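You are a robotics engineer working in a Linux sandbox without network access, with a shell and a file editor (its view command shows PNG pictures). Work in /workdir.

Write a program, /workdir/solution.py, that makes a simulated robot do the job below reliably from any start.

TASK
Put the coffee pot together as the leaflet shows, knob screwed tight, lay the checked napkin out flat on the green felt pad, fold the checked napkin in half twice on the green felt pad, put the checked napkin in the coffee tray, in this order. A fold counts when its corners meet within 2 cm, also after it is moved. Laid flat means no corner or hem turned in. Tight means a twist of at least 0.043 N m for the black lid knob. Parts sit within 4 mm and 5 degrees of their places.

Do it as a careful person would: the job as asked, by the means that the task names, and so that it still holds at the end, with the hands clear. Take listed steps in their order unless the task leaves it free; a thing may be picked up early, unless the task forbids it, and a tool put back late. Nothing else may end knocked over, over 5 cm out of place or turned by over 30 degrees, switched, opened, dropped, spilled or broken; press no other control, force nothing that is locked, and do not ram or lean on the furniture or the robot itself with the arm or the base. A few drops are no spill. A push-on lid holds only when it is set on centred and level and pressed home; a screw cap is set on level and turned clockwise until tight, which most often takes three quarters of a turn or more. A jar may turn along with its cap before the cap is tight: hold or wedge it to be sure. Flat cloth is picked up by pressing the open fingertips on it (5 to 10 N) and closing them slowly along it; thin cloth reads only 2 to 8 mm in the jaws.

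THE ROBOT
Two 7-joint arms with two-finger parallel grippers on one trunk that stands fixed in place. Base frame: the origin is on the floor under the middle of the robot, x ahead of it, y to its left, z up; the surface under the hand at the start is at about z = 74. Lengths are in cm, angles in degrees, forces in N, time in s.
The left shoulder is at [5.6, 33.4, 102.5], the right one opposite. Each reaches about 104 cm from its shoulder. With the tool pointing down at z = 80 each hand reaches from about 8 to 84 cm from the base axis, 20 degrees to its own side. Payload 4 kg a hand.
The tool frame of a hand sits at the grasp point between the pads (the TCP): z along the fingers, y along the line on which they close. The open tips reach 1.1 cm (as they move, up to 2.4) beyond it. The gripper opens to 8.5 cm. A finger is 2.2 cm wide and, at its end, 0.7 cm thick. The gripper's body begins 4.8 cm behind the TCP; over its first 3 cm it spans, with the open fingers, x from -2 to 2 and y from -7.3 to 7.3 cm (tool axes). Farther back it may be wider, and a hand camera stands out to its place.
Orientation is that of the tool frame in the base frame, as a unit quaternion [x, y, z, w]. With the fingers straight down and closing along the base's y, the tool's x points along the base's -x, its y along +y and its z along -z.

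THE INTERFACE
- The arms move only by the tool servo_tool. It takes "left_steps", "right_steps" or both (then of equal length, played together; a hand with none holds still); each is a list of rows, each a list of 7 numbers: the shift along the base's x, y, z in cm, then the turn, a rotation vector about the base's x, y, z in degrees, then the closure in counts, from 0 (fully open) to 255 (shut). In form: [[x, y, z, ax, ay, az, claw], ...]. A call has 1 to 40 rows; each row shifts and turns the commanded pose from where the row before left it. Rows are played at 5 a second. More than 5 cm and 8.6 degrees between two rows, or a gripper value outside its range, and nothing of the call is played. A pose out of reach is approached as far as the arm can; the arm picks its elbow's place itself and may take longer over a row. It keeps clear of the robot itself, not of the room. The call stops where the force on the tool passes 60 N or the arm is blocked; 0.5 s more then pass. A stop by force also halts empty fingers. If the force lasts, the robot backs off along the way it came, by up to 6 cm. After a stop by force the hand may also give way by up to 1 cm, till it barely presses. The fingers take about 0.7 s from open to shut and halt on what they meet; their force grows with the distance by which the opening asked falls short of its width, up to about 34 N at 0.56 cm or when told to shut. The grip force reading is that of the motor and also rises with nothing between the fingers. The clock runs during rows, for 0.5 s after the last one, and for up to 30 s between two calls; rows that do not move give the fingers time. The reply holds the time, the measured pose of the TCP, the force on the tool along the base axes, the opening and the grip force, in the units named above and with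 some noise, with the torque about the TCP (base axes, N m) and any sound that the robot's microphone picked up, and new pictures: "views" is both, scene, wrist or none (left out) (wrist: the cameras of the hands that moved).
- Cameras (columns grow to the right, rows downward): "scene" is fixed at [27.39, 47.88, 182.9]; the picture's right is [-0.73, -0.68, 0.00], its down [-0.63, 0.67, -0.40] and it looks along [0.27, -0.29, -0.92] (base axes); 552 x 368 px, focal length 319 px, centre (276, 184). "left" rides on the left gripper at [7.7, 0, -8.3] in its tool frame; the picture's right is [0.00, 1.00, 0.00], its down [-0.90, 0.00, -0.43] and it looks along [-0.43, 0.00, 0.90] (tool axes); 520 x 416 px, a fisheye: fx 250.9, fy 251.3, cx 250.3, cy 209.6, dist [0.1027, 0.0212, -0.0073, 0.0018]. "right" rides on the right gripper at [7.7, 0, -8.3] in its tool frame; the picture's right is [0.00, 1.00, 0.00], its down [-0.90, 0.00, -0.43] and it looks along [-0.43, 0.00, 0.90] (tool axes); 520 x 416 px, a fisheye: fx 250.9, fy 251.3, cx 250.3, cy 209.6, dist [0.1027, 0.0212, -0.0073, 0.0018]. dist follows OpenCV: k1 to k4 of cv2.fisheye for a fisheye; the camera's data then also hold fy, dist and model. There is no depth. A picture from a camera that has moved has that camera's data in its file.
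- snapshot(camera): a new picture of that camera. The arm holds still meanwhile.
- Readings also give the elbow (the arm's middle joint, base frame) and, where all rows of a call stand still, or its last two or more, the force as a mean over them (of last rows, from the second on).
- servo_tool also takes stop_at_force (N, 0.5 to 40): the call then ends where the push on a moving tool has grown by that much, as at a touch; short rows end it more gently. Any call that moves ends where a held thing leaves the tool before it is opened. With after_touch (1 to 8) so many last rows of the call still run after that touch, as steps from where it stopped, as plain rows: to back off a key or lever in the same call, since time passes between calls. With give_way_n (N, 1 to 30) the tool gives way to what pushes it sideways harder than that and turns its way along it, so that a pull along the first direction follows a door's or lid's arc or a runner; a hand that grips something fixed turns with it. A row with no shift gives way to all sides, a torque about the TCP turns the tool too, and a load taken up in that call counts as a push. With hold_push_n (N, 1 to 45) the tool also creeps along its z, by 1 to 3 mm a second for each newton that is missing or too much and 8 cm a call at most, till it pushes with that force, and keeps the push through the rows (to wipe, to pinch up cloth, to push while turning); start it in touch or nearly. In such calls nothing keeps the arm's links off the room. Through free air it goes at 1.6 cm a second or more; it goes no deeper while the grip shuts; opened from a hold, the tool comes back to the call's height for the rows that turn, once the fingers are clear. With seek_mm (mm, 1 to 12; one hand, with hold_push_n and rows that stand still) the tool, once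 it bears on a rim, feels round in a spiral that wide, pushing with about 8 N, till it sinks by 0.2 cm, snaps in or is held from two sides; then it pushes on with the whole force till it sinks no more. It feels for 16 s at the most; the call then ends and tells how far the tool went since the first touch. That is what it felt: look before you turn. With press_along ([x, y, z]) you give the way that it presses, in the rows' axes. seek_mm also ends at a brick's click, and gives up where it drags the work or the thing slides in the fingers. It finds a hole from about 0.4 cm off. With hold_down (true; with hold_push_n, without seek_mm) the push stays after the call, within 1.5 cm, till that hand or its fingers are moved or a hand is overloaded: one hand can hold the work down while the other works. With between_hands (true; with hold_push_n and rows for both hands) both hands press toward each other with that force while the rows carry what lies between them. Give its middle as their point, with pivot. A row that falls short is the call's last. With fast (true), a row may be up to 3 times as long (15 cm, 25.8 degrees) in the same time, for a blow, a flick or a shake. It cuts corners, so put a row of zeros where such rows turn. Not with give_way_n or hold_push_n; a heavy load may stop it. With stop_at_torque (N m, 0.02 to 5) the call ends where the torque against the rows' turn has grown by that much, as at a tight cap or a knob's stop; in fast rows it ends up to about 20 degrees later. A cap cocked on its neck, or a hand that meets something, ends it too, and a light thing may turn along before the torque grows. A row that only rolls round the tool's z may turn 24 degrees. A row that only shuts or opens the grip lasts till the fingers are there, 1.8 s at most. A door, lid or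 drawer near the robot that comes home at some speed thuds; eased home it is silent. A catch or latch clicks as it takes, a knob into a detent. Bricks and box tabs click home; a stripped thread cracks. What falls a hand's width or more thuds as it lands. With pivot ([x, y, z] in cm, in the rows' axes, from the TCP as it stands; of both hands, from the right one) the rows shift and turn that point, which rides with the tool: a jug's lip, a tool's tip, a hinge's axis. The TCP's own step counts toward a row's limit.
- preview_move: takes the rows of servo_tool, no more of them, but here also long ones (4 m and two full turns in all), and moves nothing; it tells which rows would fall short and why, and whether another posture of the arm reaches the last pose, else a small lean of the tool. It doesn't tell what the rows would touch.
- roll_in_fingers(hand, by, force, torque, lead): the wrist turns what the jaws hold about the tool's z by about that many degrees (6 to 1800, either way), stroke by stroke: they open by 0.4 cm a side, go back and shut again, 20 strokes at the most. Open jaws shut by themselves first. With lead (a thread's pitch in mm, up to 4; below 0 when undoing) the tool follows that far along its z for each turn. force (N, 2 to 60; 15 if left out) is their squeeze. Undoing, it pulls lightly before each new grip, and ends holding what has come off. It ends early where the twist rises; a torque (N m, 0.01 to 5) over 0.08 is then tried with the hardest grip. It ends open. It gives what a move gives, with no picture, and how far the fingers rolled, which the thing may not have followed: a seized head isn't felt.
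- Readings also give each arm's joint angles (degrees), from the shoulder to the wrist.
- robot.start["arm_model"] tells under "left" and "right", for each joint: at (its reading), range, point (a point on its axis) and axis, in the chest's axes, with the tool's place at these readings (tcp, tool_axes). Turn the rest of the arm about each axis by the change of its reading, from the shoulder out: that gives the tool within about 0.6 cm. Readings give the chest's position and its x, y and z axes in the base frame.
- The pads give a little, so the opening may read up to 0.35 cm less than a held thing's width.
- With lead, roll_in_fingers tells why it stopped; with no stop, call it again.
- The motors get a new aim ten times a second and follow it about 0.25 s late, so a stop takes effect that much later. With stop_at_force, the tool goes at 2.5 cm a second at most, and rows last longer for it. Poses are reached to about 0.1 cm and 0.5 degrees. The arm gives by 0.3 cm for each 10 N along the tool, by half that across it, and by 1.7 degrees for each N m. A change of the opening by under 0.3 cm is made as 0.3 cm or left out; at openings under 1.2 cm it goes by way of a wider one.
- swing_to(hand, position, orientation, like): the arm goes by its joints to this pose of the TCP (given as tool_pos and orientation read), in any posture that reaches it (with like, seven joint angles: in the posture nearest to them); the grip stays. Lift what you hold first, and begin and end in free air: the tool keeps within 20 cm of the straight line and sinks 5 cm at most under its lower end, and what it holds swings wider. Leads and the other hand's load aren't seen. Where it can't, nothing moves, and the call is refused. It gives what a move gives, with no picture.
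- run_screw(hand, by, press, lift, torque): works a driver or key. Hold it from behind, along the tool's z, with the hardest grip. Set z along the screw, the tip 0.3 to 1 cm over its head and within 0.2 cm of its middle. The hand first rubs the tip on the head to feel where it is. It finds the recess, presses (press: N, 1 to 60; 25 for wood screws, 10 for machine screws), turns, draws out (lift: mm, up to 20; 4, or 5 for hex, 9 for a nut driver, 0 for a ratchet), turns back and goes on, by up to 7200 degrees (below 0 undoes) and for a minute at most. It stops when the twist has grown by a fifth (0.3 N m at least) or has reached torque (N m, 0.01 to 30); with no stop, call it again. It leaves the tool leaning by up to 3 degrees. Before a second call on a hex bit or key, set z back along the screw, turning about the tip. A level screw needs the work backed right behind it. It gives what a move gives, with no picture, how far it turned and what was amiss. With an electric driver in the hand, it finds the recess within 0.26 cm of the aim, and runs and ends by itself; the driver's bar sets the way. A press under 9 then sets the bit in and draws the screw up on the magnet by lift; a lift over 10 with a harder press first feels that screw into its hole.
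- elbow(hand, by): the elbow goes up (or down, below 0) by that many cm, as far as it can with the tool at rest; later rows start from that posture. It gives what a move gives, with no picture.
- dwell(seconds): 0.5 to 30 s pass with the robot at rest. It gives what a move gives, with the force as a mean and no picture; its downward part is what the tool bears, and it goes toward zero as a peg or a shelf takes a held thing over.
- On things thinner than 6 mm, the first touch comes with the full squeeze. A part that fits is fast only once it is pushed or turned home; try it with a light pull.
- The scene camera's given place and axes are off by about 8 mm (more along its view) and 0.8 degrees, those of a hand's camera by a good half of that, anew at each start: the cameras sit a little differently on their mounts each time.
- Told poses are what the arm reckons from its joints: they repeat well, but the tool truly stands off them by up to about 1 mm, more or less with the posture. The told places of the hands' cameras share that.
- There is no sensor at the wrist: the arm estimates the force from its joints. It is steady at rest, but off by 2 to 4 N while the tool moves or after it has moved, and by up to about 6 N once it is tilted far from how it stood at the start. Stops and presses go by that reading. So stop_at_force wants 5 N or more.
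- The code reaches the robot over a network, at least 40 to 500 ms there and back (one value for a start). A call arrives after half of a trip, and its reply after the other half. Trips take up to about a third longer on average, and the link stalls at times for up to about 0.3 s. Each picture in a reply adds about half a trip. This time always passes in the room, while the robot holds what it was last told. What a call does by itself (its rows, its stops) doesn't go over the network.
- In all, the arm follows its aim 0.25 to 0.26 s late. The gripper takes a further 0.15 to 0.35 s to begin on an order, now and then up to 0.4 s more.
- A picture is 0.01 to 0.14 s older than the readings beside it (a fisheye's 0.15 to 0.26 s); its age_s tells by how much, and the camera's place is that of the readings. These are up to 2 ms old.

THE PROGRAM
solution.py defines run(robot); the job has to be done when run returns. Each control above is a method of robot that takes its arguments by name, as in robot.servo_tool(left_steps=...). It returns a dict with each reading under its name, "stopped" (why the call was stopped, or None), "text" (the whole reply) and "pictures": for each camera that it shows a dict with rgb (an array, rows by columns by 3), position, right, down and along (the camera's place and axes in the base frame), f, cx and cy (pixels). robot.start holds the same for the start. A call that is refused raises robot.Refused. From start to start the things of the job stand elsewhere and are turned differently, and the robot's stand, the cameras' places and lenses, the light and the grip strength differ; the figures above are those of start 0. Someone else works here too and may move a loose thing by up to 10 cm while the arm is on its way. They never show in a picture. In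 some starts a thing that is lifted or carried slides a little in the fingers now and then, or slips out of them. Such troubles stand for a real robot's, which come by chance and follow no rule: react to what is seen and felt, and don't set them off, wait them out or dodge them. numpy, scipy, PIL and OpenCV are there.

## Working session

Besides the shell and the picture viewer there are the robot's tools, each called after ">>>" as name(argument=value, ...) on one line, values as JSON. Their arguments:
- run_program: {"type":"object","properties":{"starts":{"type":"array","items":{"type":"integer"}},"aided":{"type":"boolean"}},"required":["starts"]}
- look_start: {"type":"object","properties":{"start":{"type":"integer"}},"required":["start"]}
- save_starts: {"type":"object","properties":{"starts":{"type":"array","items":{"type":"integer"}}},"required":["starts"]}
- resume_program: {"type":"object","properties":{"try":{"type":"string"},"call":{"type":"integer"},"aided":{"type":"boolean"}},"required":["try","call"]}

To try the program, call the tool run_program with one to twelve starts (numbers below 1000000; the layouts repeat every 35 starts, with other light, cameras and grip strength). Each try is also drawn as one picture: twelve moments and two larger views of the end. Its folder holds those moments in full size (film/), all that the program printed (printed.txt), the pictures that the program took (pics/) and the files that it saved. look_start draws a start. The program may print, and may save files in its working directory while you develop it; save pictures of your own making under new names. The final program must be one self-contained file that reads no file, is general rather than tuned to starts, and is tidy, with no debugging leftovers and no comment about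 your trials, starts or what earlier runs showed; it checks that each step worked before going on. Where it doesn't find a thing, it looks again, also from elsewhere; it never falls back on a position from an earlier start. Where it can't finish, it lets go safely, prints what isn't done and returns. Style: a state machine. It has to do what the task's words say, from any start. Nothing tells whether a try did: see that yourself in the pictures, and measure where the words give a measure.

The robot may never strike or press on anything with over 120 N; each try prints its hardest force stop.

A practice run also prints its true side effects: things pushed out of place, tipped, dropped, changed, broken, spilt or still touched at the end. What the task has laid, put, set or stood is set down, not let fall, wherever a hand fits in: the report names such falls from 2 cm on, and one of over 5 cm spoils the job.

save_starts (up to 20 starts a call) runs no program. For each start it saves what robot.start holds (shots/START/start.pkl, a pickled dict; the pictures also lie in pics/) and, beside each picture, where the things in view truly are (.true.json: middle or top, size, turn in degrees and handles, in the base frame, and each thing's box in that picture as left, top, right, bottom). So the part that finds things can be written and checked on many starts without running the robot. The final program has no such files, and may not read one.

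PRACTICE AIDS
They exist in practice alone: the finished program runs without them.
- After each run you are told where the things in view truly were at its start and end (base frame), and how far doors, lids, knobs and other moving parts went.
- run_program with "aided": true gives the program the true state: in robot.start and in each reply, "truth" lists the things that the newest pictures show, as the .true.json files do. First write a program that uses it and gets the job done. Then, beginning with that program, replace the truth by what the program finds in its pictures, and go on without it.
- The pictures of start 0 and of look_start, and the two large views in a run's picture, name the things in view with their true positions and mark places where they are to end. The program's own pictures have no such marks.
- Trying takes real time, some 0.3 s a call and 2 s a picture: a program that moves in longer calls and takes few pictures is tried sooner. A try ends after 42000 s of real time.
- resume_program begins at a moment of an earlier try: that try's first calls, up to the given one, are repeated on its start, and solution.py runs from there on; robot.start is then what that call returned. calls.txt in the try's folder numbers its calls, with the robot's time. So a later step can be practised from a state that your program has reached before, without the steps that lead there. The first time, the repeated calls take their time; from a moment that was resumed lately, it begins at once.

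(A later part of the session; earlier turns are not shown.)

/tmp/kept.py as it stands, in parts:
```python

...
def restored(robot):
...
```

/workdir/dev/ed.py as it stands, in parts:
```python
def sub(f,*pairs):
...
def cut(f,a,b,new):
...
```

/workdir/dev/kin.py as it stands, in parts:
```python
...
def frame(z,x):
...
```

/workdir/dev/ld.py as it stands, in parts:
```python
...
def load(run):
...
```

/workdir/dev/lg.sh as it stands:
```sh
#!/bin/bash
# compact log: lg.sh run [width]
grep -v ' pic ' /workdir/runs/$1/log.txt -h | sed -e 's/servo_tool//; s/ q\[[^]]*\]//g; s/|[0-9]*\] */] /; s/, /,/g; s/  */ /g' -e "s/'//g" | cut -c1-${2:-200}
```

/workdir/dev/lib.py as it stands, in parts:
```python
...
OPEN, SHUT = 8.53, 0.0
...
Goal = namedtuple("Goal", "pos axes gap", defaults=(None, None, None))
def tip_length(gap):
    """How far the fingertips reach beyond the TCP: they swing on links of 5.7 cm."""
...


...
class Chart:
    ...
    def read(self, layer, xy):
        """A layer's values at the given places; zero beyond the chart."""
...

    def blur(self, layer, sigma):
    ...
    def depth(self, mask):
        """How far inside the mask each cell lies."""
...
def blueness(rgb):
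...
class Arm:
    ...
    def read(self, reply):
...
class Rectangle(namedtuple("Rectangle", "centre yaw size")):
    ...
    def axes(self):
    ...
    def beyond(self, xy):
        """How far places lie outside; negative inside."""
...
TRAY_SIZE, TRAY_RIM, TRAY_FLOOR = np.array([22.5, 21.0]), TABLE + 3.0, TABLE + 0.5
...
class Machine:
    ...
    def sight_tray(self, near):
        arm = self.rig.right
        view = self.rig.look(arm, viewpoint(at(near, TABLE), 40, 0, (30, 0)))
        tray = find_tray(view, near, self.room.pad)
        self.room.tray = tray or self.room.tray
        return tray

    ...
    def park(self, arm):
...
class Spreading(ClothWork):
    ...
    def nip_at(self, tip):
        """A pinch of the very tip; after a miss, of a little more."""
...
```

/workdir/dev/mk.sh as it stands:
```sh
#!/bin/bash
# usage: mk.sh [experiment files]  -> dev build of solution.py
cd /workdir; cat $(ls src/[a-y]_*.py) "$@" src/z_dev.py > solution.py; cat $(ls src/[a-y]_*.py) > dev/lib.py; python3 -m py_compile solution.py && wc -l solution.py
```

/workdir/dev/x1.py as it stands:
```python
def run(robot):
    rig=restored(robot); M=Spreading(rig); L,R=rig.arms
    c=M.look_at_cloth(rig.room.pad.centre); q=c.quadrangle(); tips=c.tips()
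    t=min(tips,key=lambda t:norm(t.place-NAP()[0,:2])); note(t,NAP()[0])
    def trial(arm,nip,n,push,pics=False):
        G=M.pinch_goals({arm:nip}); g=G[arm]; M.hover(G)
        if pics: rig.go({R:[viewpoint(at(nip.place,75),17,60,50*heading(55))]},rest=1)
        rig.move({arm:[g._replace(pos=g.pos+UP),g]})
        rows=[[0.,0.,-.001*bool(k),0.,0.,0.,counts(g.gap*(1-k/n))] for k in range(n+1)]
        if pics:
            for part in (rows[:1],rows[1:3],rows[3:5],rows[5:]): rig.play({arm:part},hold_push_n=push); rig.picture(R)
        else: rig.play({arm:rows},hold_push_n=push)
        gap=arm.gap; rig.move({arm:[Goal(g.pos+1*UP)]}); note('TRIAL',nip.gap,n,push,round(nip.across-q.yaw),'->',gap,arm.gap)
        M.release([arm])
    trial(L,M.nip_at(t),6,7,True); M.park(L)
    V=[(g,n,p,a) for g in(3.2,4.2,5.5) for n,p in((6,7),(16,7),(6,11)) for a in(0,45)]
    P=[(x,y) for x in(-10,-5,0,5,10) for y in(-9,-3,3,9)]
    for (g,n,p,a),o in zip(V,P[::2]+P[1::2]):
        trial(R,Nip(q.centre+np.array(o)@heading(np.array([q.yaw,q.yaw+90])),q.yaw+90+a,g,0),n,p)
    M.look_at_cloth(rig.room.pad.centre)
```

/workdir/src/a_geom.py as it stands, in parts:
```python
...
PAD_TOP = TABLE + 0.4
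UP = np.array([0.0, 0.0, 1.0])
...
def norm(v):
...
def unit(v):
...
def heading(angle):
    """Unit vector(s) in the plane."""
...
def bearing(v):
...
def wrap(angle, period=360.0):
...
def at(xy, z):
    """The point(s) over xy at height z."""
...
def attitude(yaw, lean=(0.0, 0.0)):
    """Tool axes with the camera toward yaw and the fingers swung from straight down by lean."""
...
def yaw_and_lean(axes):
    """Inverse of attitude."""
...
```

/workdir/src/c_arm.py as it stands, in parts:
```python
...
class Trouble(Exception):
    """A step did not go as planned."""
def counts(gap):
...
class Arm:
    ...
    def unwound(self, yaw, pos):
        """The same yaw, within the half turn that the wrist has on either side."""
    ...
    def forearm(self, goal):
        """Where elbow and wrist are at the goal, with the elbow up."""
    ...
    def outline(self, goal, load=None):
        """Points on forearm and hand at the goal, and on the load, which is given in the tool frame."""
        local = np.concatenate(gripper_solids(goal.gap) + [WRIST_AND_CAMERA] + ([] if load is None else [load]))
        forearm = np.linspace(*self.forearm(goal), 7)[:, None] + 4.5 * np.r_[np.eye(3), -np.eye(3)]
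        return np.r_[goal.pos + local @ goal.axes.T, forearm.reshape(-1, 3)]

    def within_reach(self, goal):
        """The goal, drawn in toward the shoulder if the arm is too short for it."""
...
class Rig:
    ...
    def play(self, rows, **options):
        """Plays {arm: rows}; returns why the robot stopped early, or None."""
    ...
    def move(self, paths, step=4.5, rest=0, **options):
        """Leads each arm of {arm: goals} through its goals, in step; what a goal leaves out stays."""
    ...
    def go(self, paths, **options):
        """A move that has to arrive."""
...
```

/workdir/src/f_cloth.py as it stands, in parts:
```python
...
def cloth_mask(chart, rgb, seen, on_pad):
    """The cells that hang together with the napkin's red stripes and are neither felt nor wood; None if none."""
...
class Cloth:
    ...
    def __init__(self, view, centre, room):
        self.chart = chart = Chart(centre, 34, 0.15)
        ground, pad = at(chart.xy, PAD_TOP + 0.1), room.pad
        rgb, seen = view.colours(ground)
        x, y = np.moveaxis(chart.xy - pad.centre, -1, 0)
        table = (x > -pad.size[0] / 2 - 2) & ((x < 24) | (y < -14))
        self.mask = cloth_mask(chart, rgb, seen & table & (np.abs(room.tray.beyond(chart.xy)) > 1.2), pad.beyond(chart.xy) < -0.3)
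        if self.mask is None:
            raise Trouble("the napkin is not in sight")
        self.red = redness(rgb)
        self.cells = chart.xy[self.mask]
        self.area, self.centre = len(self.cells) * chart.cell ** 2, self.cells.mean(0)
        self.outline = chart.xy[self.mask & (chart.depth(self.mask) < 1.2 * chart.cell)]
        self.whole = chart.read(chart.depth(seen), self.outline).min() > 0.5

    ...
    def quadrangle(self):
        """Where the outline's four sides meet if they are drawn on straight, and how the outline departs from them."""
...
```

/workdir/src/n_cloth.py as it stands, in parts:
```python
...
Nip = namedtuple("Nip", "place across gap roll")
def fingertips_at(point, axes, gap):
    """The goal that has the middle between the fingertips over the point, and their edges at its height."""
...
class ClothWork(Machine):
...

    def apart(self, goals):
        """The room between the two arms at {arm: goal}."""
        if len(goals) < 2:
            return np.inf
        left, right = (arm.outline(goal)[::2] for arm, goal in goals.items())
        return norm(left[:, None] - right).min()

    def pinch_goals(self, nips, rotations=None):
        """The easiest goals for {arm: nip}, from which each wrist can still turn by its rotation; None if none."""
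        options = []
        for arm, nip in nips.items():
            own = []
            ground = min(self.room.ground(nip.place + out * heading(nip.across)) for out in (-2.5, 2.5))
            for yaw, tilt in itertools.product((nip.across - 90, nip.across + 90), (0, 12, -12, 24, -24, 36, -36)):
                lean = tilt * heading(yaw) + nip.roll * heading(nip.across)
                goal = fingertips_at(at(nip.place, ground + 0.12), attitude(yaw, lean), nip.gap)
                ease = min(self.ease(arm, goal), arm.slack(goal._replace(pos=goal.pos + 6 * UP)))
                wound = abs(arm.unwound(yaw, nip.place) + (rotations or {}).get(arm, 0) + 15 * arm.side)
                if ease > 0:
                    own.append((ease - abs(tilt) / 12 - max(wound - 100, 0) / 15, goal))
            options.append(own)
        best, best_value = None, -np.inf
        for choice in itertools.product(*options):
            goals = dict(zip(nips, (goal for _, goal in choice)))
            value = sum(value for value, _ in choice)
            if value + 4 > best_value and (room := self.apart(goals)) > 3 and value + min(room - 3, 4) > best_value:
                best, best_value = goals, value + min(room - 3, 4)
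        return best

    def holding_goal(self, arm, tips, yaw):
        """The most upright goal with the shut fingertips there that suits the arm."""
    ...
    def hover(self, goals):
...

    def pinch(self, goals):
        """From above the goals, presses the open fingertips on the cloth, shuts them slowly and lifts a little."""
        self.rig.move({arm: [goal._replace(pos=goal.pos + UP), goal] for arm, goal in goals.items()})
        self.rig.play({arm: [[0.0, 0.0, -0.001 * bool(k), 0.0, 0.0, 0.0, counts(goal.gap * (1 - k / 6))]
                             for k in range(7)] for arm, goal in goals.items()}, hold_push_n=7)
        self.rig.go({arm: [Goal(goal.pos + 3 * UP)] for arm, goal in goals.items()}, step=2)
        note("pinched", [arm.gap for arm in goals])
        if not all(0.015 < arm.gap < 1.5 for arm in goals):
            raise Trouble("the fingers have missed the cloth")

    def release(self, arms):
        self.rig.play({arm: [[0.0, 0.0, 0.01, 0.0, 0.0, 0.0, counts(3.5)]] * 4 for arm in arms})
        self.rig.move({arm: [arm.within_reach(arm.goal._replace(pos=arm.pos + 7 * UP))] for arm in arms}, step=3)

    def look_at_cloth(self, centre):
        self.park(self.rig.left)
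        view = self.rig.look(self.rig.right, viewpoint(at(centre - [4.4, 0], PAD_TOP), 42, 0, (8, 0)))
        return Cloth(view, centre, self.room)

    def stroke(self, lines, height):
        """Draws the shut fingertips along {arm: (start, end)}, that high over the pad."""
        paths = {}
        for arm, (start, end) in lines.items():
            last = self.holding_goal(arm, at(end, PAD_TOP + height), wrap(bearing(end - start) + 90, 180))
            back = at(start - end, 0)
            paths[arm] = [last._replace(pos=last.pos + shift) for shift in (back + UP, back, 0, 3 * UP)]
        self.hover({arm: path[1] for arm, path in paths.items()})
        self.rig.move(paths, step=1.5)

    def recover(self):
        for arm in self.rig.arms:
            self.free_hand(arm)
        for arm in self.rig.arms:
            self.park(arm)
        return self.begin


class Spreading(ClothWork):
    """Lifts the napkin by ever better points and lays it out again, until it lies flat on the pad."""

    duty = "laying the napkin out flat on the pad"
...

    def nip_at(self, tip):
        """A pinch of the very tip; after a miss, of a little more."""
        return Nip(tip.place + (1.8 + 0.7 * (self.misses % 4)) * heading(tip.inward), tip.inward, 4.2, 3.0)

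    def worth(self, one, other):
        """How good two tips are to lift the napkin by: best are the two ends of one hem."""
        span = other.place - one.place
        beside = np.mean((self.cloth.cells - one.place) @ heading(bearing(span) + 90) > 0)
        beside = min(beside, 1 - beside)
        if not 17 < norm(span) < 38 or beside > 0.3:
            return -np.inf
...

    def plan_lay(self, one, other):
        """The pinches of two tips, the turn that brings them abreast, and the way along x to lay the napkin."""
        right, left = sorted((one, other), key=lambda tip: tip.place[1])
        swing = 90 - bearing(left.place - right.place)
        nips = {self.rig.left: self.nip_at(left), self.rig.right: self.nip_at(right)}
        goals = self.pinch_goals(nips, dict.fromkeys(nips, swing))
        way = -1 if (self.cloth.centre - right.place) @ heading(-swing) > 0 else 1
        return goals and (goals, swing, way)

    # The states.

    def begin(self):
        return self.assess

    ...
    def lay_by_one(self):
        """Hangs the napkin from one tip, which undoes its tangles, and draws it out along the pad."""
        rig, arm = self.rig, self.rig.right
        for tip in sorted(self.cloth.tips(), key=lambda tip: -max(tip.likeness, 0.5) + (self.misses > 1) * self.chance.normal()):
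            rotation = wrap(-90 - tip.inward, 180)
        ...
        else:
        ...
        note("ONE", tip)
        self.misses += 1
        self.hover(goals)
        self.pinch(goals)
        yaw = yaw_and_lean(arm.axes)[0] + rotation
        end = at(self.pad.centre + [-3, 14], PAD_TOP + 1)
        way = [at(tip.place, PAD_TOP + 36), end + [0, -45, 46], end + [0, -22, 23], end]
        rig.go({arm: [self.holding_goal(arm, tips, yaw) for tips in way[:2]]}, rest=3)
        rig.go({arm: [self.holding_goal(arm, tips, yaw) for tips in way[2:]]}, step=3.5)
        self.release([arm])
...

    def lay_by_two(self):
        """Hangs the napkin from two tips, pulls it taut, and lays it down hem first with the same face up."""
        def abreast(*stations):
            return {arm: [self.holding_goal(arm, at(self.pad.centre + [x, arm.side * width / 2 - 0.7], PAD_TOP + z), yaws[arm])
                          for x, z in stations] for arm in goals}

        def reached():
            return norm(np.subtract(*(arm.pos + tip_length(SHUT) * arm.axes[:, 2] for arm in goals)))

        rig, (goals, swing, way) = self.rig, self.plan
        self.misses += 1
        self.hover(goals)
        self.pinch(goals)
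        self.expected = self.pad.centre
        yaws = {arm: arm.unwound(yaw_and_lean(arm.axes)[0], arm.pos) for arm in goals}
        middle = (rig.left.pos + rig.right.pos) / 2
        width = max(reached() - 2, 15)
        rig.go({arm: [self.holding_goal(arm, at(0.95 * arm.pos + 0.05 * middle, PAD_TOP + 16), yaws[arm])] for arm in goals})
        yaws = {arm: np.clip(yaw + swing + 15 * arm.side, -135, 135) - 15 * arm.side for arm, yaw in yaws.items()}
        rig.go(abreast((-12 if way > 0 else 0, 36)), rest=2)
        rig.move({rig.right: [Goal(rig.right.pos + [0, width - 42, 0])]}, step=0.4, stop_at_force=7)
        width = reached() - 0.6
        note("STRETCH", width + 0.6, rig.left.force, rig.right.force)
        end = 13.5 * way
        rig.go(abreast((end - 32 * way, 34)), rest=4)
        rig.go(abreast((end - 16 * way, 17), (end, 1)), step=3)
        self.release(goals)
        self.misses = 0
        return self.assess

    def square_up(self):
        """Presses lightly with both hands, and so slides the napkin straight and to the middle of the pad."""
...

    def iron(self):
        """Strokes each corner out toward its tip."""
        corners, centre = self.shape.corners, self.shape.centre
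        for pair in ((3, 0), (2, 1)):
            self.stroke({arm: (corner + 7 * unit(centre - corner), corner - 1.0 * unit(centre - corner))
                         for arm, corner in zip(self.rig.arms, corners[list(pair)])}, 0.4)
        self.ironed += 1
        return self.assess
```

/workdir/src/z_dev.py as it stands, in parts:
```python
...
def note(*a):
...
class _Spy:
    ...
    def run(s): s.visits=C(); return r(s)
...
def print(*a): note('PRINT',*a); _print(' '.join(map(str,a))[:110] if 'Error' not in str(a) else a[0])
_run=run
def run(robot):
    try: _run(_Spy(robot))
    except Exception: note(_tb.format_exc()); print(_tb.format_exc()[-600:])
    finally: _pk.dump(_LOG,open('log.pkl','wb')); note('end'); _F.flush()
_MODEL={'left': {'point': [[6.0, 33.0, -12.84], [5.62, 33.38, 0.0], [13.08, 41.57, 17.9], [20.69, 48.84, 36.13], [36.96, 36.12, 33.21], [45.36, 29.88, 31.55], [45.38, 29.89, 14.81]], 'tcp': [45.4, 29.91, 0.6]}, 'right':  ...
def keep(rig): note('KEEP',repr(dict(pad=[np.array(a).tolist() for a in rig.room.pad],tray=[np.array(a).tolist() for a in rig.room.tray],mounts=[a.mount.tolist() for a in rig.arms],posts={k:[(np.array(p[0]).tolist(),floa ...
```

View /workdir/dev/o.png

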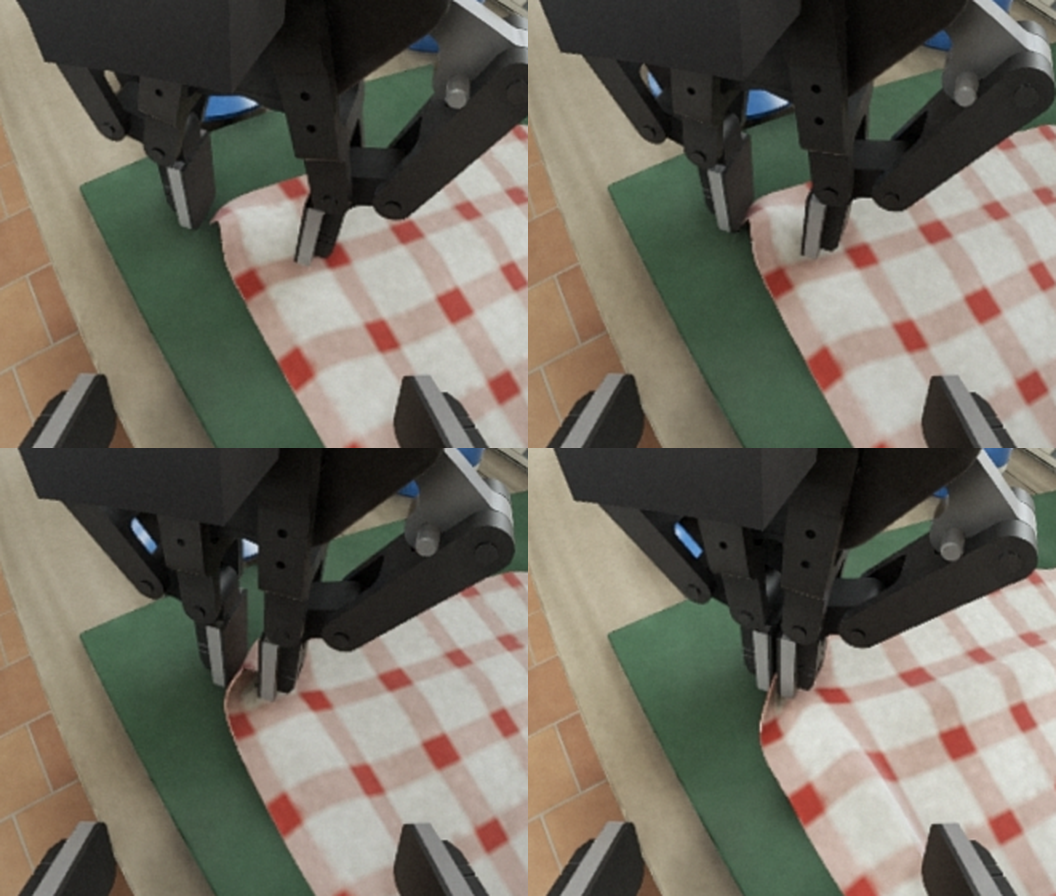

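```bash
cd /workdir && python3 - <<'P'
s=open('dev/x1.py').read()
s=s.replace("    trial(L,M.nip_at(t),6,7,True); M.park(L)\n","")
open('dev/x1.py','w').write(s)
P
dev/res.sh 024_start3 dev/x1.py; dev/lg.sh 024_start3 190 | sed -n '/#62/,/#104/p' | grep 'hold_push\|PAIR\|pinched\|CLOTH'
```

```text
1563 solution.py
```

>>> resume_program(try="024_start3", call=62, aided=true)

```text
start 3: the program ran to its end; ended at 444 s after 112 calls; force stops 0; side effects: none; picture: runs/026_start3/film.png
truly, at the start (base frame, cm): blue enamel pot middle [65.5, 25.6, 80.0], turned 5.0 degrees; filter chamber middle [74.2, 49.6, 78.0], turned -169.0 degrees; coffee tamper middle [51.0, 38.2, 76.7], turned -113.0 degrees; water sieve middle [55.7, 50.9, 74.9], turned -74.0 degrees; enamel lid middle [47.4, 23.9, 75.5], turned 102.0 degrees; black lid knob middle [43.2, 39.4, 75.1], turned 148.0 degrees; checked napkin middle [47.8, -29.4, 75.9], its own corners [[45.2, -19.9, 74.1], [38.5, -26.3, 74.2], [52.6, -30.5, 77.5], [50.9, -24.6, 74.7]], 19% lying open; green felt pad top [58.0, 0.3, 74.4], turned -90.0 degrees; coffee tray top [77.7, -37.0, 74.5], turned -113.0 degrees; coffee tray middle [77.7, -37.0, 75.5], turned -113.0 degrees
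truly, at the end (base frame, cm): blue enamel pot middle [65.5, 25.6, 80.0], turned 5.0 degrees; filter chamber middle [74.2, 49.6, 78.0], turned -169.0 degrees; coffee tamper middle [51.0, 38.2, 76.7], turned -113.0 degrees; water sieve middle [55.7, 50.9, 74.9], turned -74.0 degrees; enamel lid middle [47.4, 23.9, 75.5], turned 102.0 degrees; black lid knob middle [43.2, 39.4, 75.1], turned 148.0 degrees; checked napkin middle [53.0, -2.8, 74.9], its own corners [[42.1, 13.2, 74.5], [40.6, -12.5, 74.5], [65.8, -17.8, 74.5], [67.7, 9.4, 74.5]], 76% lying open; green felt pad top [58.0, 0.3, 74.4], turned -90.0 degrees; coffee tray top [77.7, -37.0, 74.5], turned -113.0 degrees
```

```bash
cd /workdir && grep TRIAL runs/026_start3/log.txt; dev/lg.sh 024_start3 230 | grep 'hold_push\|PAIR\|pinched' | tail -22; cd dev; python3 t_seq.py 0 5 026
```

```text
[190|27] TRIAL 3.20 6 7 90 -> 0.20 0.15
[203|55] TRIAL 3.20 6 7 135 -> 0.12 0.12
[216|86] TRIAL 3.20 16 7 90 -> 0.15 0.15
[230|121] TRIAL 3.20 16 7 135 -> 0.15 0.15
[243|152] TRIAL 3.20 6 11 90 -> 0.15 0.15
[260|195] TRIAL 3.20 6 11 135 -> 0.53 0.15
[278|246] TRIAL 4.20 6 7 90 -> 0.56 0.20
[290|275] TRIAL 4.20 6 7 135 -> 0.15 0.15
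[305|314] TRIAL 4.20 16 7 90 -> 0.15 0.15
[319|345] TRIAL 4.20 16 7 135 -> 0.20 0.20
[335|400] TRIAL 4.20 6 11 90 -> 0.68 0.20
[348|433] TRIAL 4.20 6 11 135 -> 0.12 0.12
[361|468] TRIAL 5.50 6 7 90 -> 0.95 0.88
[378|522] TRIAL 5.50 6 7 135 -> 0.27 0.27
[392|567] TRIAL 5.50 16 7 90 -> 0.20 0.20
[406|608] TRIAL 5.50 16 7 135 -> 0.20 0.20
[419|642] TRIAL 5.50 6 11 90 -> 0.92 0.24
[436|701] TRIAL 5.50 6 11 135 -> 0.27 0.20
[134] PAIR False Tip(place=array([70.53651966,11.49861412]),inward=-134.91746508228346,likeness=0.3818962275981903,stripes=0) Tip(place=array([42.33651966, 9.69861412]),inward=-44.79308744362099,likeness=0.4921395778656006,stripes
[148] #51 {hold_push_n: 7} |l [69.39,10.14,76.86] F[0.6,-0.4,6.3] T-0.14 g0.15 |r [43.66,8.56,76.92] F[-0.5,-0.6,6.5] T0.07 g0.2 
[149] pinched [0.15,0.2]
[178] PAIR True Tip(place=array([ 68.13651966,-20.15138588]),inward=125.19329409649627,likeness=0.8301405310630798,stripes=0) Tip(place=array([73.38651966,10.29861412]),inward=-143.69073123895134,likeness=0.8732834458351135,stripe
[199] #66 {hold_push_n: 7} |l [71.96,9.09,76.85] F[0.3,-0.4,7.1] T0.01 g0.15 |r [67.31,-18.5,76.9] F[-2.0,2.1,7.1] T0.02 g0.8 
[218] PAIR True Tip(place=array([ 69.17439085,-19.98991604]),inward=122.77378672161385,likeness=0.8154011368751526,stripes=0) Tip(place=array([72.77439085,10.91008396]),inward=-128.62023024091775,likeness=0.8161514401435852,stripe
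[232] #79 {hold_push_n: 7} |l [71.4,9.05,76.85] F[2.2,2.0,6.7] T-0.1 g0.0 |r [68.15,-18.01,76.93] F[0.6,-1.0,7.2] T-0.03 g0.0 
[252] PAIR True Tip(place=array([43.90960617,12.74342314]),inward=-48.924983185859936,likeness=0.8468952178955078,stripes=2) Tip(place=array([ 44.20960617,-18.00657686]),inward=53.94175200486713,likeness=0.6644889712333679,stripes
[267] #93 {hold_push_n: 7} |l [45.96,10.51,76.92] F[0.3,1.4,7.0] T-0.17 g0.0 |r [46.14,-15.47,76.97] F[-1.0,0.1,8.7] T0.1 g0.2 
[268] pinched [0.0,0.2]
[284] PAIR True Tip(place=array([73.18317284, 8.44147625]),inward=-141.51720291137897,likeness=0.8565782308578491,stripes=1) Tip(place=array([ 68.53317284,-21.25852375]),inward=123.56248284178628,likeness=0.7632076144218445,stripe
[297] #106 {hold_push_n: 7} |l [70.42,6.21,76.97] F[0.4,-1.0,-0.2] T-0.15 g2.07 |r [66.81,-18.79,76.84] F[-1.0,-0.8,-1.8] T0.08 g2.75 STOP stopped in row 4 (right hand): the held thing left the tool; the commanded pose is now the 
[298] pinched [0.0,0.0]
[315] PAIR True Tip(place=array([73.3101436 , 7.85952772]),inward=-141.99464638795735,likeness=0.8602516055107117,stripes=1) Tip(place=array([ 69.1101436 ,-21.54047228]),inward=129.9517638807022,likeness=0.7009242177009583,stripes
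[329] #119 {hold_push_n: 7} |l [71.69,6.74,77.03] F[-0.1,0.4,7.4] T-0.15 g0.15 |r [67.74,-20.42,76.67] F[-0.7,-0.4,6.6] T0.08 g0.0 
[330] pinched [0.15,0.0]
[349] PAIR True Tip(place=array([43.26408435,10.21656647]),inward=-44.6962205716371,likeness=0.8366772532463074,stripes=2) Tip(place=array([ 41.91408435,-17.38343353]),inward=30.337220922194632,likeness=0.5584444403648376,stripes=
[367] #133 {hold_push_n: 7} |l [45.02,8.55,76.87] F[-1.1,2.1,8.3] T0.05 g0.0 |r [44.06,-16.13,76.99] F[-3.5,-0.6,8.1] T0.07 g0.68 
[369] pinched [0.0,0.2]
[386] PAIR False Tip(place=array([43.02043033, 9.88384786]),inward=-50.623895652349866,likeness=0.8126298785209656,stripes=2) Tip(place=array([ 39.42043033,-12.91615214]),inward=9.156187313135064,likeness=0.4703933596611023,stripe
[400] #146 {hold_push_n: 7} |l [45.03,7.5,76.9] F[1.7,2.0,5.3] T-0.18 g0.0 |r [42.62,-12.29,76.91] F[0.5,-1.3,7.3] T0.02 g0.2 
[401] pinched [0.0,0.2]
```

View /workdir/dev/o.png

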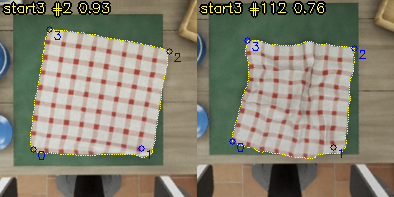

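```bash
cd /workdir && grep -h 'STOP\|PRINT' runs/02[34]_*/log.txt | sed 's/.*STOP/STOP/; s/.*PRINT/PRINT/; s/row [0-9]*//; s/[0-9.]* N//g' | cut -c1-90 | sort | uniq -c | sort -rn | head -12; grep -v ' pic ' runs/024_start13/log.txt | sed -n '/#63 /,/#68 /p' | cut -c1-420; grep -v ' pic ' runs/024_start3/log.txt | sed -n '/#66 /,/#68 /p' | cut -c1-420; grep 'left the tool' runs/02[34]_*/log.txt | sed 's/ q\[[^]]*\]//g; s/ F\[[^]]*\]//g' | cut -c6-190
```

```text
     53 STOP stopped in  (right hand): the force on the tool changed by as much as was asked; the 
     19 PRINT lay_by_two: the fingers have missed the cloth
     11 STOP stopped in  (right hand): the held thing left the tool; the commanded pose is now the
     11 PRINT lay_by_two: the move fell short
      8 PRINT spread False
      4 PRINT lay_by_one: stopped in  (right hand): the held thing left the tool; the commanded po
      3 PRINT lay_by_two: stopped in  (right hand): the held thing left the tool; the commanded po
      2 PRINT lay_by_one: the fingers have missed the cloth
      1 STOP stopped in  (left hand): the held thing left the tool; the commanded pose is now the 
      1 PRINT recover: the move fell short
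[195|491]    #63 servo_tool  |r [43.33, 4.92, 82.95] F[0.9, 0.1, -0.5] T0.04 g4.21 q[79, 52, 25, 84, 19, 57, -118]  
[201|495]    #64 servo_tool  |l [71.18, 6.66, 84.42] F[0.1, -0.4, 0.0] T-0.06 g4.13 q[31, 65, -4, 38, 27, 77, 83]  
[201|495] PRINT lay_by_two: the move fell short
[201|495] STATE recover 1
[202|496]    #65 servo_tool  |l [71.18, 6.65, 84.45] F[0.1, -0.6, -0.1] T-0.06 g5.64 q[31, 65, -4, 38, 27, 77, 83]  
[204|498]    #66 servo_tool  |l [71.17, 6.67, 92.44] F[-1.0, -0.7, -1.5] T-0.09 g5.64 q[31, 62, -4, 30, 27, 87, 88]  
[206|499]    #67 servo_tool  |r [43.34, 4.94, 82.96] F[1.1, 0.1, -0.4] T0.0 g5.72 q[79, 52, 25, 84, 18, 57, -118]  
[207|501]    #68 servo_tool  |r [43.32, 4.93, 84.32] F[0.9, 0.7, -1.6] T-0.08 g5.72 q[79, 50, 26, 84, 19, 58, -118]  
[199|511]    #66 servo_tool {'hold_push_n': 7} |l [71.96, 9.09, 76.85] F[0.3, -0.4, 7.1] T0.01 g0.15 q[18, 74, -4, 28, 1, 80, 35] |r [67.31, -18.5, 76.9] F[-2.0, 2.1, 7.1] T0.02 g0.8 q[3, 62, -21, 59, 18, 63, 13]  
[201|519]    #67 servo_tool  |l [72.08, 9.53, 79.34] F[0.2, -0.8, -0.2] T-0.18 g0.15 q[18, 73, -4, 26, 1, 84, 35] |r [67.01, -19.06, 78.8] F[-1.0, 0.9, -0.9] T0.02 g0.0 q[2, 60, -22, 60, 18, 65, 14] STOP stopped in row 2 (right hand): the held thing left the tool; the commanded pose is now the stopped in row 2 (right hand): the held thing left the tool; the commanded pose is now the measured one
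[201|519] PRINT lay_by_two: stopped in row 2 (right hand): the held thing left the tool; the commanded pose is now the measured one
[201|519] STATE recover 1
[202|524]    #68 servo_tool  |l [72.08, 9.52, 79.33] F[0.1, -0.5, -0.1] T-0.16 g1.68 q[18, 73, -4, 26, 1, 84, 35]  
023_start13/log.txt:[94|98]    #24 servo_tool  |r [61.99, -28.93, 78.69] T-0.17 g3.59 STOP stopped in row 2 (right hand): the held thing left the tool; the commanded pose is now the sto
023_start13/log.txt:[94|98] PRINT lay_by_one: stopped in row 2 (right hand): the held thing left the tool; the commanded pose is now the measured one
023_start13/log.txt:[118|120]    #35 servo_tool {'hold_push_n': 7} |r [71.43, -8.07, 79.42] T-0.04 g3.21 STOP stopped in row 2 (right hand): the held thing left the tool; the commanded 
023_start13/log.txt:[143|141]    #47 servo_tool {'hold_push_n': 7} |r [63.56, -29.06, 79.35] T0.03 g2.81 STOP stopped in row 3 (right hand): the held thing left the tool; the commanded 
023_start13/log.txt:[174|177]    #60 servo_tool  |r [62.41, -16.38, 80.15] T-0.04 g3.21 STOP stopped in row 2 (right hand): the held thing left the tool; the commanded pose is now the s
023_start13/log.txt:[174|177] PRINT lay_by_one: stopped in row 2 (right hand): the held thing left the tool; the commanded pose is now the measured one
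023_start13/log.txt:[203|236]    #72 servo_tool  |r [60.72, -16.58, 79.95] T-0.16 g2.57 STOP stopped in row 2 (right hand): the held thing left the tool; the commanded pose is now the s
023_start13/log.txt:[203|236] PRINT lay_by_one: stopped in row 2 (right hand): the held thing left the tool; the commanded pose is now the measured one
023_start3/log.txt:[238|756]    #75 servo_tool  |l [75.52, 2.34, 80.35] T-0.3 g0.2 |r [72.1, -23.18, 80.25] T0.05 g0.0 STOP stopped in row 2 (right hand): the held thing left the tool; 
023_start3/log.txt:[238|756] PRINT lay_by_two: stopped in row 2 (right hand): the held thing left the tool; the commanded pose is now the measured one
023_start3/log.txt:[268|798]    #87 servo_tool {'hold_push_n': 7} |l [77.02, 2.53, 76.93] T-0.14 g3.52 |r [71.62, -21.73, 77.41] T0.0 g4.08 STOP stopped in row 2 (right hand): the held 
024_start0/log.txt:[95|147]    #36 servo_tool {'hold_push_n': 7} |l [54.99, 30.12, 76.94] T-0.03 g1.8 |r [63.97, 6.02, 77.02] T-0.05 g1.36 STOP stopped in row 5 (left hand): the held th
024_start3/log.txt:[201|519]    #67 servo_tool  |l [72.08, 9.53, 79.34] T-0.18 g0.15 |r [67.01, -19.06, 78.8] T0.02 g0.0 STOP stopped in row 2 (right hand): the held thing left the tool
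024_start3/log.txt:[201|519] PRINT lay_by_two: stopped in row 2 (right hand): the held thing left the tool; the commanded pose is now the measured one
024_start3/log.txt:[233|574]    #80 servo_tool  |l [71.09, 9.04, 79.18] T-0.04 g0.0 |r [67.59, -17.99, 78.9] T0.02 g0.0 STOP stopped in row 2 (right hand): the held thing left the tool;
024_start3/log.txt:[233|574] PRINT lay_by_two: stopped in row 2 (right hand): the held thing left the tool; the commanded pose is now the measured one
024_start3/log.txt:[297|686]    #106 servo_tool {'hold_push_n': 7} |l [70.42, 6.21, 76.97] T-0.15 g2.07 |r [66.81, -18.79, 76.84] T0.08 g2.75 STOP stopped in row 4 (right hand): the hel
024_start7/log.txt:[71|90]    #26 servo_tool  |r [42.24, -10.32, 79.21] T0.03 g0.0 STOP stopped in row 2 (right hand): the held thing left the tool; the commanded pose is now the stoppe
024_start7/log.txt:[71|90] PRINT lay_by_one: stopped in row 2 (right hand): the held thing left the tool; the commanded pose is now the measured one
```

```bash
cd /workdir && ls shots | tr '\n' ' '; python3 - <<'P'
import json,glob
for d in sorted(glob.glob('shots/*'),key=lambda s:int(s.split('/')[-1])):
    T={}
    for f in glob.glob(d+'/pics/*.true.json'):
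        j=json.load(open(f)); j=j.get('things',j) if isinstance(j,dict) else j
        for a in j: T[a['name']]=a
    t=T.get('coffee tray'); p=T['green felt pad']
    if int(d.split('/')[-1])<20: print(d[6:],p['top'][:2],t and (t.get('top',t.get('centre'))[:2],round((t['yaw']+45)%90-45)),end=' | ')
P
```

```text
0 1 10 11 12 13 14 15 16 17 18 19 2 3 4 5 6 7 8 9 0 [58.0, 15.3] ([84.9, -15.4], -22) | 1 [58.0, 15.3] ([83.2, -15.6], 4) | 2 [63.0, 10.3] ([82.4, -24.2], 25) | 3 [58.0, 0.3] ([77.7, -37.0], -23) | 4 [58.0, 0.3] ([80.2, -31.1], 36) | 5 [63.0, 5.3] ([89.7, -28.6], 22) | 6 [58.0, 5.3] ([82.0, -27.7], 31) | 7 [58.0, 15.3] ([75.4, -18.1], 3) | 8 [58.0, -4.7] ([87.5, -28.6], -28) | 9 [58.0, 5.3] ([76.8, -27.1], -2) | 10 [63.0, 10.3] ([82.4, -24.0], 18) | 11 [58.0, -4.7] ([88.7, -34.3], 33) | 12 [58.0, 5.3] ([85.5, -26.0], -3) | 13 [58.0, 15.3] ([74.3, -21.2], -3) | 14 [58.0, -4.7] ([78.9, -39.7], -9) | 15 [58.0, 5.3] ([89.0, -19.6], -9) | 16 [58.0, 5.3] ([84.9, -28.4], -5) | 17 [58.0, 5.3] ([74.8, -31.8], 6) | 18 [58.0, 15.3] ([83.0, -19.7], -25) | 19 [58.0, 10.3] ([83.3, -21.7], 28) | 
```

```bash
cd /workdir && cat dev/ed.py && cat > /tmp/e.py <<'P'
import sys; sys.path.insert(0,'/workdir/dev')
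from ed import *
sub('c_arm.py','''        """Points on forearm and hand at the goal, and on the load, which is given in the tool frame."""''','''        """Points on forearm and hand at the goal, and on the load, which is given in the tool frame."""''')
sub('f_cloth.py','''        self.mask = cloth_mask(chart, rgb, seen & table & (np.abs(room.tray.beyond(chart.xy)) > 1.2), pad.beyond(chart.xy) < -0.3)''',
'''        clear = (np.abs(room.tray.beyond(chart.xy)) > 1.2) & (chart.depth(chart.blur(blueness(rgb), 0.4) < 0.2) > 1.0)
        self.mask = cloth_mask(chart, rgb, seen & table & clear, pad.beyond(chart.xy) < -0.3)''')
cut('n_cloth.py','    def apart(self, goals):','    def pinch_goals','''    def apart(self, goals):
        """The room between the two arms at {arm: goal}, beyond what the robot keeps between its links."""
        if len(goals) < 2:
            return np.inf
        hands = [arm.outline(goal)[::2] for arm, goal in goals.items()]
        links = [np.concatenate([np.linspace(*ends, 12) for ends in itertools.pairwise(
            [arm.shoulder, *arm.forearm(goal), goal.pos - 14 * goal.axes[:, 2]])]) for arm, goal in goals.items()]
        return min(norm(hands[0][:, None] - hands[1]).min() - 3, norm(links[0][:, None] - links[1]).min() - 15)

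''')
sub('n_cloth.py','''(room := self.apart(goals)) > 3 and value + min(room - 3, 4) > best_value:
                best, best_value = goals, value + min(room - 3, 4)''','''(room := self.apart(goals)) > 0 and value + min(room, 4) > best_value:
                best, best_value = goals, value + min(room, 4)''')
cut('n_cloth.py','    def pinch(self, goals):','    def look_at_cloth','''    def pinch(self, goals):
        """Presses the open fingertips on the cloth at {arm: goal}, shuts them slowly and lifts a little."""
        self.hover(goals)
        self.rig.move({arm: [goal._replace(pos=goal.pos + UP), goal] for arm, goal in goals.items()})
        for _ in range(4):
            rows = {arm: [[0.0, 0.0, -0.001 * bool(k), 0.0, 0.0, 0.0, counts(arm.gap * max(1 - k / 7, 0))] for k in range(9)]
                    for arm in goals}
            if not self.rig.play(rows, hold_push_n=7):
                break
        for _ in range(3):
            if not self.rig.move({arm: [Goal(goal.pos + 3 * UP)] for arm, goal in goals.items()}, step=1.5):
                break
        note("pinched", [arm.gap for arm in goals])
        self.check_hold(goals)

    def check_hold(self, arms):
        if not all(0.015 < arm.gap < 1.5 for arm in arms):
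            raise Trouble("the fingers do not hold the cloth")

    def bear(self, paths, **options):
        """Carries the cloth along {arm: goals}. Cloth that settles in the jaws stops the robot, though it is still held."""
        for _ in range(3):
            stopped = self.rig.move(paths, **options)
            self.check_hold(paths)
            if not stopped:
                return
            paths = {arm: path[int(np.argmin([norm(goal.pos - arm.pos) for goal in path])):] for arm, path in paths.items()}
            paths = {arm: path[-min(map(len, paths.values())):] for arm, path in paths.items()}
        raise Trouble(stopped)

    def release(self, arms):
        """Opens the fingers, with the lower one staying where it is, and draws them back."""
        paths = {}
        for arm in arms:
            opened = arm.pos + 1.3 * arm.axes[2, 1] * arm.axes[:, 1]
            clear = opened - 4.5 * arm.axes[:, 2]
            paths[arm] = [arm.within_reach(Goal(pos, arm.axes, 2.8)) for pos in [opened] * 4 + [clear, clear + 3 * UP]]
        for _ in range(3):
            if not self.rig.move(paths, step=1.5):
                break

''')
cut('n_cloth.py','    def stroke(self, lines, height):','    def recover(self):','')
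cut('n_cloth.py','    def nip_at(self, tip):','    def worth(','''    def nip_at(self, tip):
        """A pinch of the very tip, with one finger beside the cloth; after a miss, with both fingers on it."""
        inside, gap, roll = ((1.7, 4.2, 3.0), (3.2, 3.6, 0.0), (1.4, 5.0, 2.0), (4.2, 5.0, 0.0))[self.misses % 4]
        return Nip(tip.place + inside * heading(tip.inward), tip.inward, gap, roll)

''')
cut('n_cloth.py','    def plan_lay(self','    # The states.','''    def plan_lay(self, one, other):
        """The pinches of two tips, and how far each hand then turns for the napkin to trail toward the robot."""
        for left, right in sorted(((one, other), (other, one)), key=lambda pair: -pair[0].place[1]):
            swing = wrap(90 - bearing(left.place - right.place))
            turned_over = (self.cloth.centre - right.place) @ heading(-swing) > 0
            nips = {self.rig.left: self.nip_at(left), self.rig.right: self.nip_at(right)}
            rotations = {arm: swing - turned_over * np.clip(2 * wrap(nip.across + swing), -80, 80) for arm, nip in nips.items()}
            if abs(swing) < 115 and (goals := self.pinch_goals(nips, rotations)):
                note("plan", swing, turned_over)
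                return goals, rotations
        return None

''')
sub('n_cloth.py','''        self.misses += 1
        self.hover(goals)
        self.pinch(goals)
        yaw =''','''        self.misses += 1
        self.pinch(goals)
        yaw =''','''        rig.go({arm: [self.holding_goal(arm, tips, yaw) for tips in way[:2]]}, rest=3)
        rig.go({arm''','''        self.bear({arm: [self.holding_goal(arm, tips, yaw) for tips in way[:2]]}, rest=3)
        self.bear({arm''','rig, arm = self.rig, self.rig.right\n        for tip','arm = self.rig.right\n        for tip')
cut('n_cloth.py','    def lay_by_two(self):','    def square_up','''    def lay_by_two(self):
        """Hangs the napkin from two tips, pulls it taut, and draws it onto the pad over the table's edge."""
        def abreast(*stations):
            return {arm: [self.holding_goal(arm, at(self.pad.centre + [x, arm.side * width / 2 - 0.7], PAD_TOP + z), yaws[arm])
                          for x, z in stations] for arm in goals}

        def reached():
            return norm(np.subtract(*(arm.pos + tip_length(SHUT) * arm.axes[:, 2] for arm in goals)))

        rig, (goals, rotations) = self.rig, self.plan
        self.misses += 1
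        self.pinch(goals)
        self.expected = self.pad.centre
        yaws = {arm: arm.unwound(yaw_and_lean(arm.axes)[0], arm.pos) for arm in goals}
        middle = (rig.left.pos + rig.right.pos) / 2
        width, edge = max(reached() - 2, 17), -self.pad.size[0] / 2 - TABLE_MARGIN
        self.bear({arm: [arm.within_reach(Goal(at(0.95 * arm.pos + 0.05 * middle, PAD_TOP + 14), arm.axes))] for arm in goals})
        yaws = {arm: np.clip(yaw + rotations[arm] + 15 * arm.side, -135, 135) - 15 * arm.side for arm, yaw in yaws.items()}
        self.bear(abreast((-8, 37)), rest=2)
        rig.move({rig.right: [Goal(rig.right.pos + [0, width - 42, 0])]}, step=0.4, stop_at_force=7)
        width = reached() - 0.6
        note("STRETCH", width + 0.6, rig.left.force, rig.right.force)
        self.check_hold(goals)
        self.bear(abreast((edge - 4, 36), (edge - 4, 19)), step=3, rest=3)
        self.bear(abreast((edge + 14, 7), (13.5, 1)), step=2.5)
        self.release(goals)
        self.misses = 0
        return self.assess

''')
s=open('src/n_cloth.py').read()
s=s[:s.index('    def iron(self):')]+'''    def iron(self):
        """Strokes each corner out toward its tip, while the other hand pins the napkin near the opposite corner."""
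        centre = self.shape.centre
        for diagonal in ([3, 1], [2, 0]):
            paths = {}
            for arm, corner in zip(self.rig.arms, self.shape.corners[diagonal]):
                inward = unit(centre - corner)
                goal = self.holding_goal(arm, at(corner, PAD_TOP), wrap(bearing(inward) + 90, 180))
                pin = [(7, 1.5), (7, -0.25), (7, -0.25), (7, -0.25), (7, 1.5)]
                stroke = [(7, 1.5), (7, 0.15), (-1.5, 0.15), (-1.5, 3), (7, 3)]
                paths[arm] = [goal._replace(pos=goal.pos + at(inside * inward, height))
                              for inside, height in (pin + stroke if arm.side > 0 else stroke + pin)]
            self.hover({arm: path[1] for arm, path in paths.items()})
            self.rig.move(paths, step=1.5)
        self.ironed += 1
        return self.assess
'''
open('src/n_cloth.py','w').write(s)
sub('a_geom.py','UP = np','TABLE_MARGIN = 2.3  # between the table\'s near edge and the pad\nUP = np')
open('src/o_fold.py','w').write('''

class Folding(ClothWork):
    """Halves the napkin twice: pinched up along its middle it hangs doubled, and is laid down so."""

    duty = "folding the napkin twice"

    def drape(self, ends, way, floor, lean=(0, 45)):
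        """Lays the hanging napkin down along the bearing way, till the fingertips are over {arm: (place, yaw)}."""
        def station(back, height, tilt):
            return {arm: fingertips_at(at(place - back * heading(way), floor + height), attitude(yaw, -tilt * heading(way)), SHUT)
                    for arm, (place, yaw) in ends.items()}

        self.bear({arm: [goal] for arm, goal in station(16, 17, lean[0]).items()}, step=2.5, rest=4)
        stations = [station(15.5, 14.5, lean[0]), station(8, 8, np.mean(lean)), station(0, 0.6, lean[1])]
        self.bear({arm: [each[arm] for each in stations] for arm in ends}, step=2)
        self.release(ends)

    def begin(self):
        return self.fold_once

    def fold_once(self):
        shape = self.look_at_cloth(self.pad.centre).quadrangle()
        middles = {self.rig.left: shape.corners[2:].mean(0), self.rig.right: shape.corners[:2].mean(0)}
        along = bearing(middles[self.rig.left] - middles[self.rig.right]) - 90
        nips = {arm: Nip(middle + 1.7 * unit(shape.centre - middle), along, 4.0, 0.0) for arm, middle in middles.items()}
        goals = self.pinch_goals(nips)
        self.pinch(goals)
        half = norm(nips[self.rig.left].place - nips[self.rig.right].place) / 2
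        self.drape({arm: (self.pad.centre + [-10, arm.side * half - 0.7], yaw_and_lean(arm.axes)[0] - along) for arm in goals},
                   180, PAD_TOP)
        return self.fold_twice

    def fold_twice(self):
        arm = self.rig.right
        shape = self.look_at_cloth(self.pad.centre).quadrangle()
        report("FOLD1", shape)
        along = bearing(shape.corners[2:].mean(0) - shape.corners[:2].mean(0))
        goals = self.pinch_goals({arm: Nip(shape.centre, along, 5.0, 0.0)})
        self.pinch(goals)
        self.drape({arm: (self.pad.centre + [-2, -10], yaw_and_lean(arm.axes)[0] + 90 - along)}, -90, PAD_TOP)
        return self.stow

    def stow(self):
        arm, tray = self.rig.right, self.room.tray
        shape = self.look_at_cloth(self.pad.centre).quadrangle()
        report("FOLD2", shape)
        along = bearing(shape.corners[1] - shape.corners[0]) + 90
        outward = bearing(arm.outward(tray.centre))
        outward += wrap(tray.yaw - outward, 90)
        goals = self.pinch_goals({arm: Nip(shape.corners[:2].mean(0) + 1.7 * heading(along), along, 4.6, 3.0)}, {arm: outward - along})
        self.pinch(goals)
        self.bear({arm: [Goal(arm.pos + at(12 * heading(along), 14)), Goal(arm.pos + at(12 * heading(along), 20))]}, step=2)
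        yaw = yaw_and_lean(arm.axes)[0] + outward - along
        self.bear({arm: [fingertips_at(at(tray.centre + 6 * heading(outward), TRAY_RIM + 19), attitude(yaw, 45 * heading(outward)), SHUT)]}, step=2.5)
        def station(out, height):
            return fingertips_at(at(tray.centre + out * heading(outward), TRAY_FLOOR + height), attitude(yaw, 45 * heading(outward)), SHUT)
        self.bear({arm: [station(6, 16)]}, step=2, rest=4)
        self.bear({arm: [station(5.5, 14), station(0, 8), station(-6, 1.2)]}, step=1.5)
        self.release([arm])
        self.sight_tray(tray.centre)
        report("TRAY", shape)
        return None
''')
s=open('src/z_dev.py').read()+'''def report(what,shape):
    c=np.array(TRUTH.get('checked napkin',{}).get('own_corners',np.zeros((4,3)))); d=np.sort(norm(c[:,None]-c)[np.triu_indices(4,1)])
    note(what,'gaps',d[:2] if what=='FOLD1' else d[-1],'hems',shape.hems,'miss',shape.missing,shape.waviness,c)
'''
open('src/z_dev.py','w').write(s)
open('dev/x2.py','w').write('''def run(robot):
    rig=restored(robot); Spreading.patience=5
    print(Spreading(rig).run()); Folding.patience=1
    print(Folding(rig).run())
''')
P
python3 /tmp/e.py && dev/res.sh 024_start3 dev/x2.py
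```

```text
def sub(f,*pairs):
    p='/workdir/src/'+f; s=open(p).read()
    for a,b in zip(pairs[::2],pairs[1::2]):
        if s.count(a)!=1: print('!!',f,s.count(a),'matches for',a[:70])
        s=s.replace(a,b)
    open(p,'w').write(s)
def cut(f,a,b,new):
    p='/workdir/src/'+f; s=open(p).read(); i=s.index(a); j=s.index(b,i+1) if b else len(s)
    open(p,'w').write(s[:i]+new+s[j:])
1645 solution.py
```

>>> resume_program(try="024_start3", call=62, aided=true)

```text
start 3: the program ran to its end; ended at 467 s after 91 calls; force stops 0; side effects: none; picture: runs/027_start3/film.png
truly, at the start (base frame, cm): blue enamel pot middle [65.5, 25.6, 80.0], turned 5.0 degrees; filter chamber middle [74.2, 49.6, 78.0], turned -169.0 degrees; coffee tamper middle [51.0, 38.2, 76.7], turned -113.0 degrees; water sieve middle [55.7, 50.9, 74.9], turned -74.0 degrees; enamel lid middle [47.4, 23.9, 75.5], turned 102.0 degrees; black lid knob middle [43.2, 39.4, 75.1], turned 148.0 degrees; checked napkin middle [47.8, -29.4, 75.9], its own corners [[45.2, -19.9, 74.1], [38.5, -26.3, 74.2], [52.6, -30.5, 77.5], [50.9, -24.6, 74.7]], 19% lying open; green felt pad top [58.0, 0.3, 74.4], turned -90.0 degrees; coffee tray top [77.7, -37.0, 74.5], turned -113.0 degrees; coffee tray middle [77.7, -37.0, 75.5], turned -113.0 degrees
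truly, at the end (base frame, cm): blue enamel pot middle [65.5, 25.6, 80.0], turned 5.0 degrees; filter chamber middle [74.2, 49.6, 78.0], turned -169.0 degrees; coffee tamper middle [51.0, 38.2, 76.7], turned -113.0 degrees; water sieve middle [55.7, 50.9, 74.9], turned -74.0 degrees; enamel lid middle [47.4, 23.9, 75.5], turned 102.0 degrees; black lid knob middle [43.2, 39.4, 75.1], turned 148.0 degrees; checked napkin middle [79.1, -35.7, 75.7], its own corners [[84.4, -42.7, 74.6], [83.3, -41.7, 74.6], [83.9, -43.4, 74.7], [88.3, -37.1, 74.6]], 25% lying open; green felt pad top [58.0, 0.3, 74.4], turned -90.0 degrees; coffee tray top [77.7, -37.0, 74.5], turned -113.0 degrees; coffee tray middle [77.7, -37.0, 75.5], turned -113.0 degrees
lay_by_two: the fingers do not hold the cloth
False
True
```

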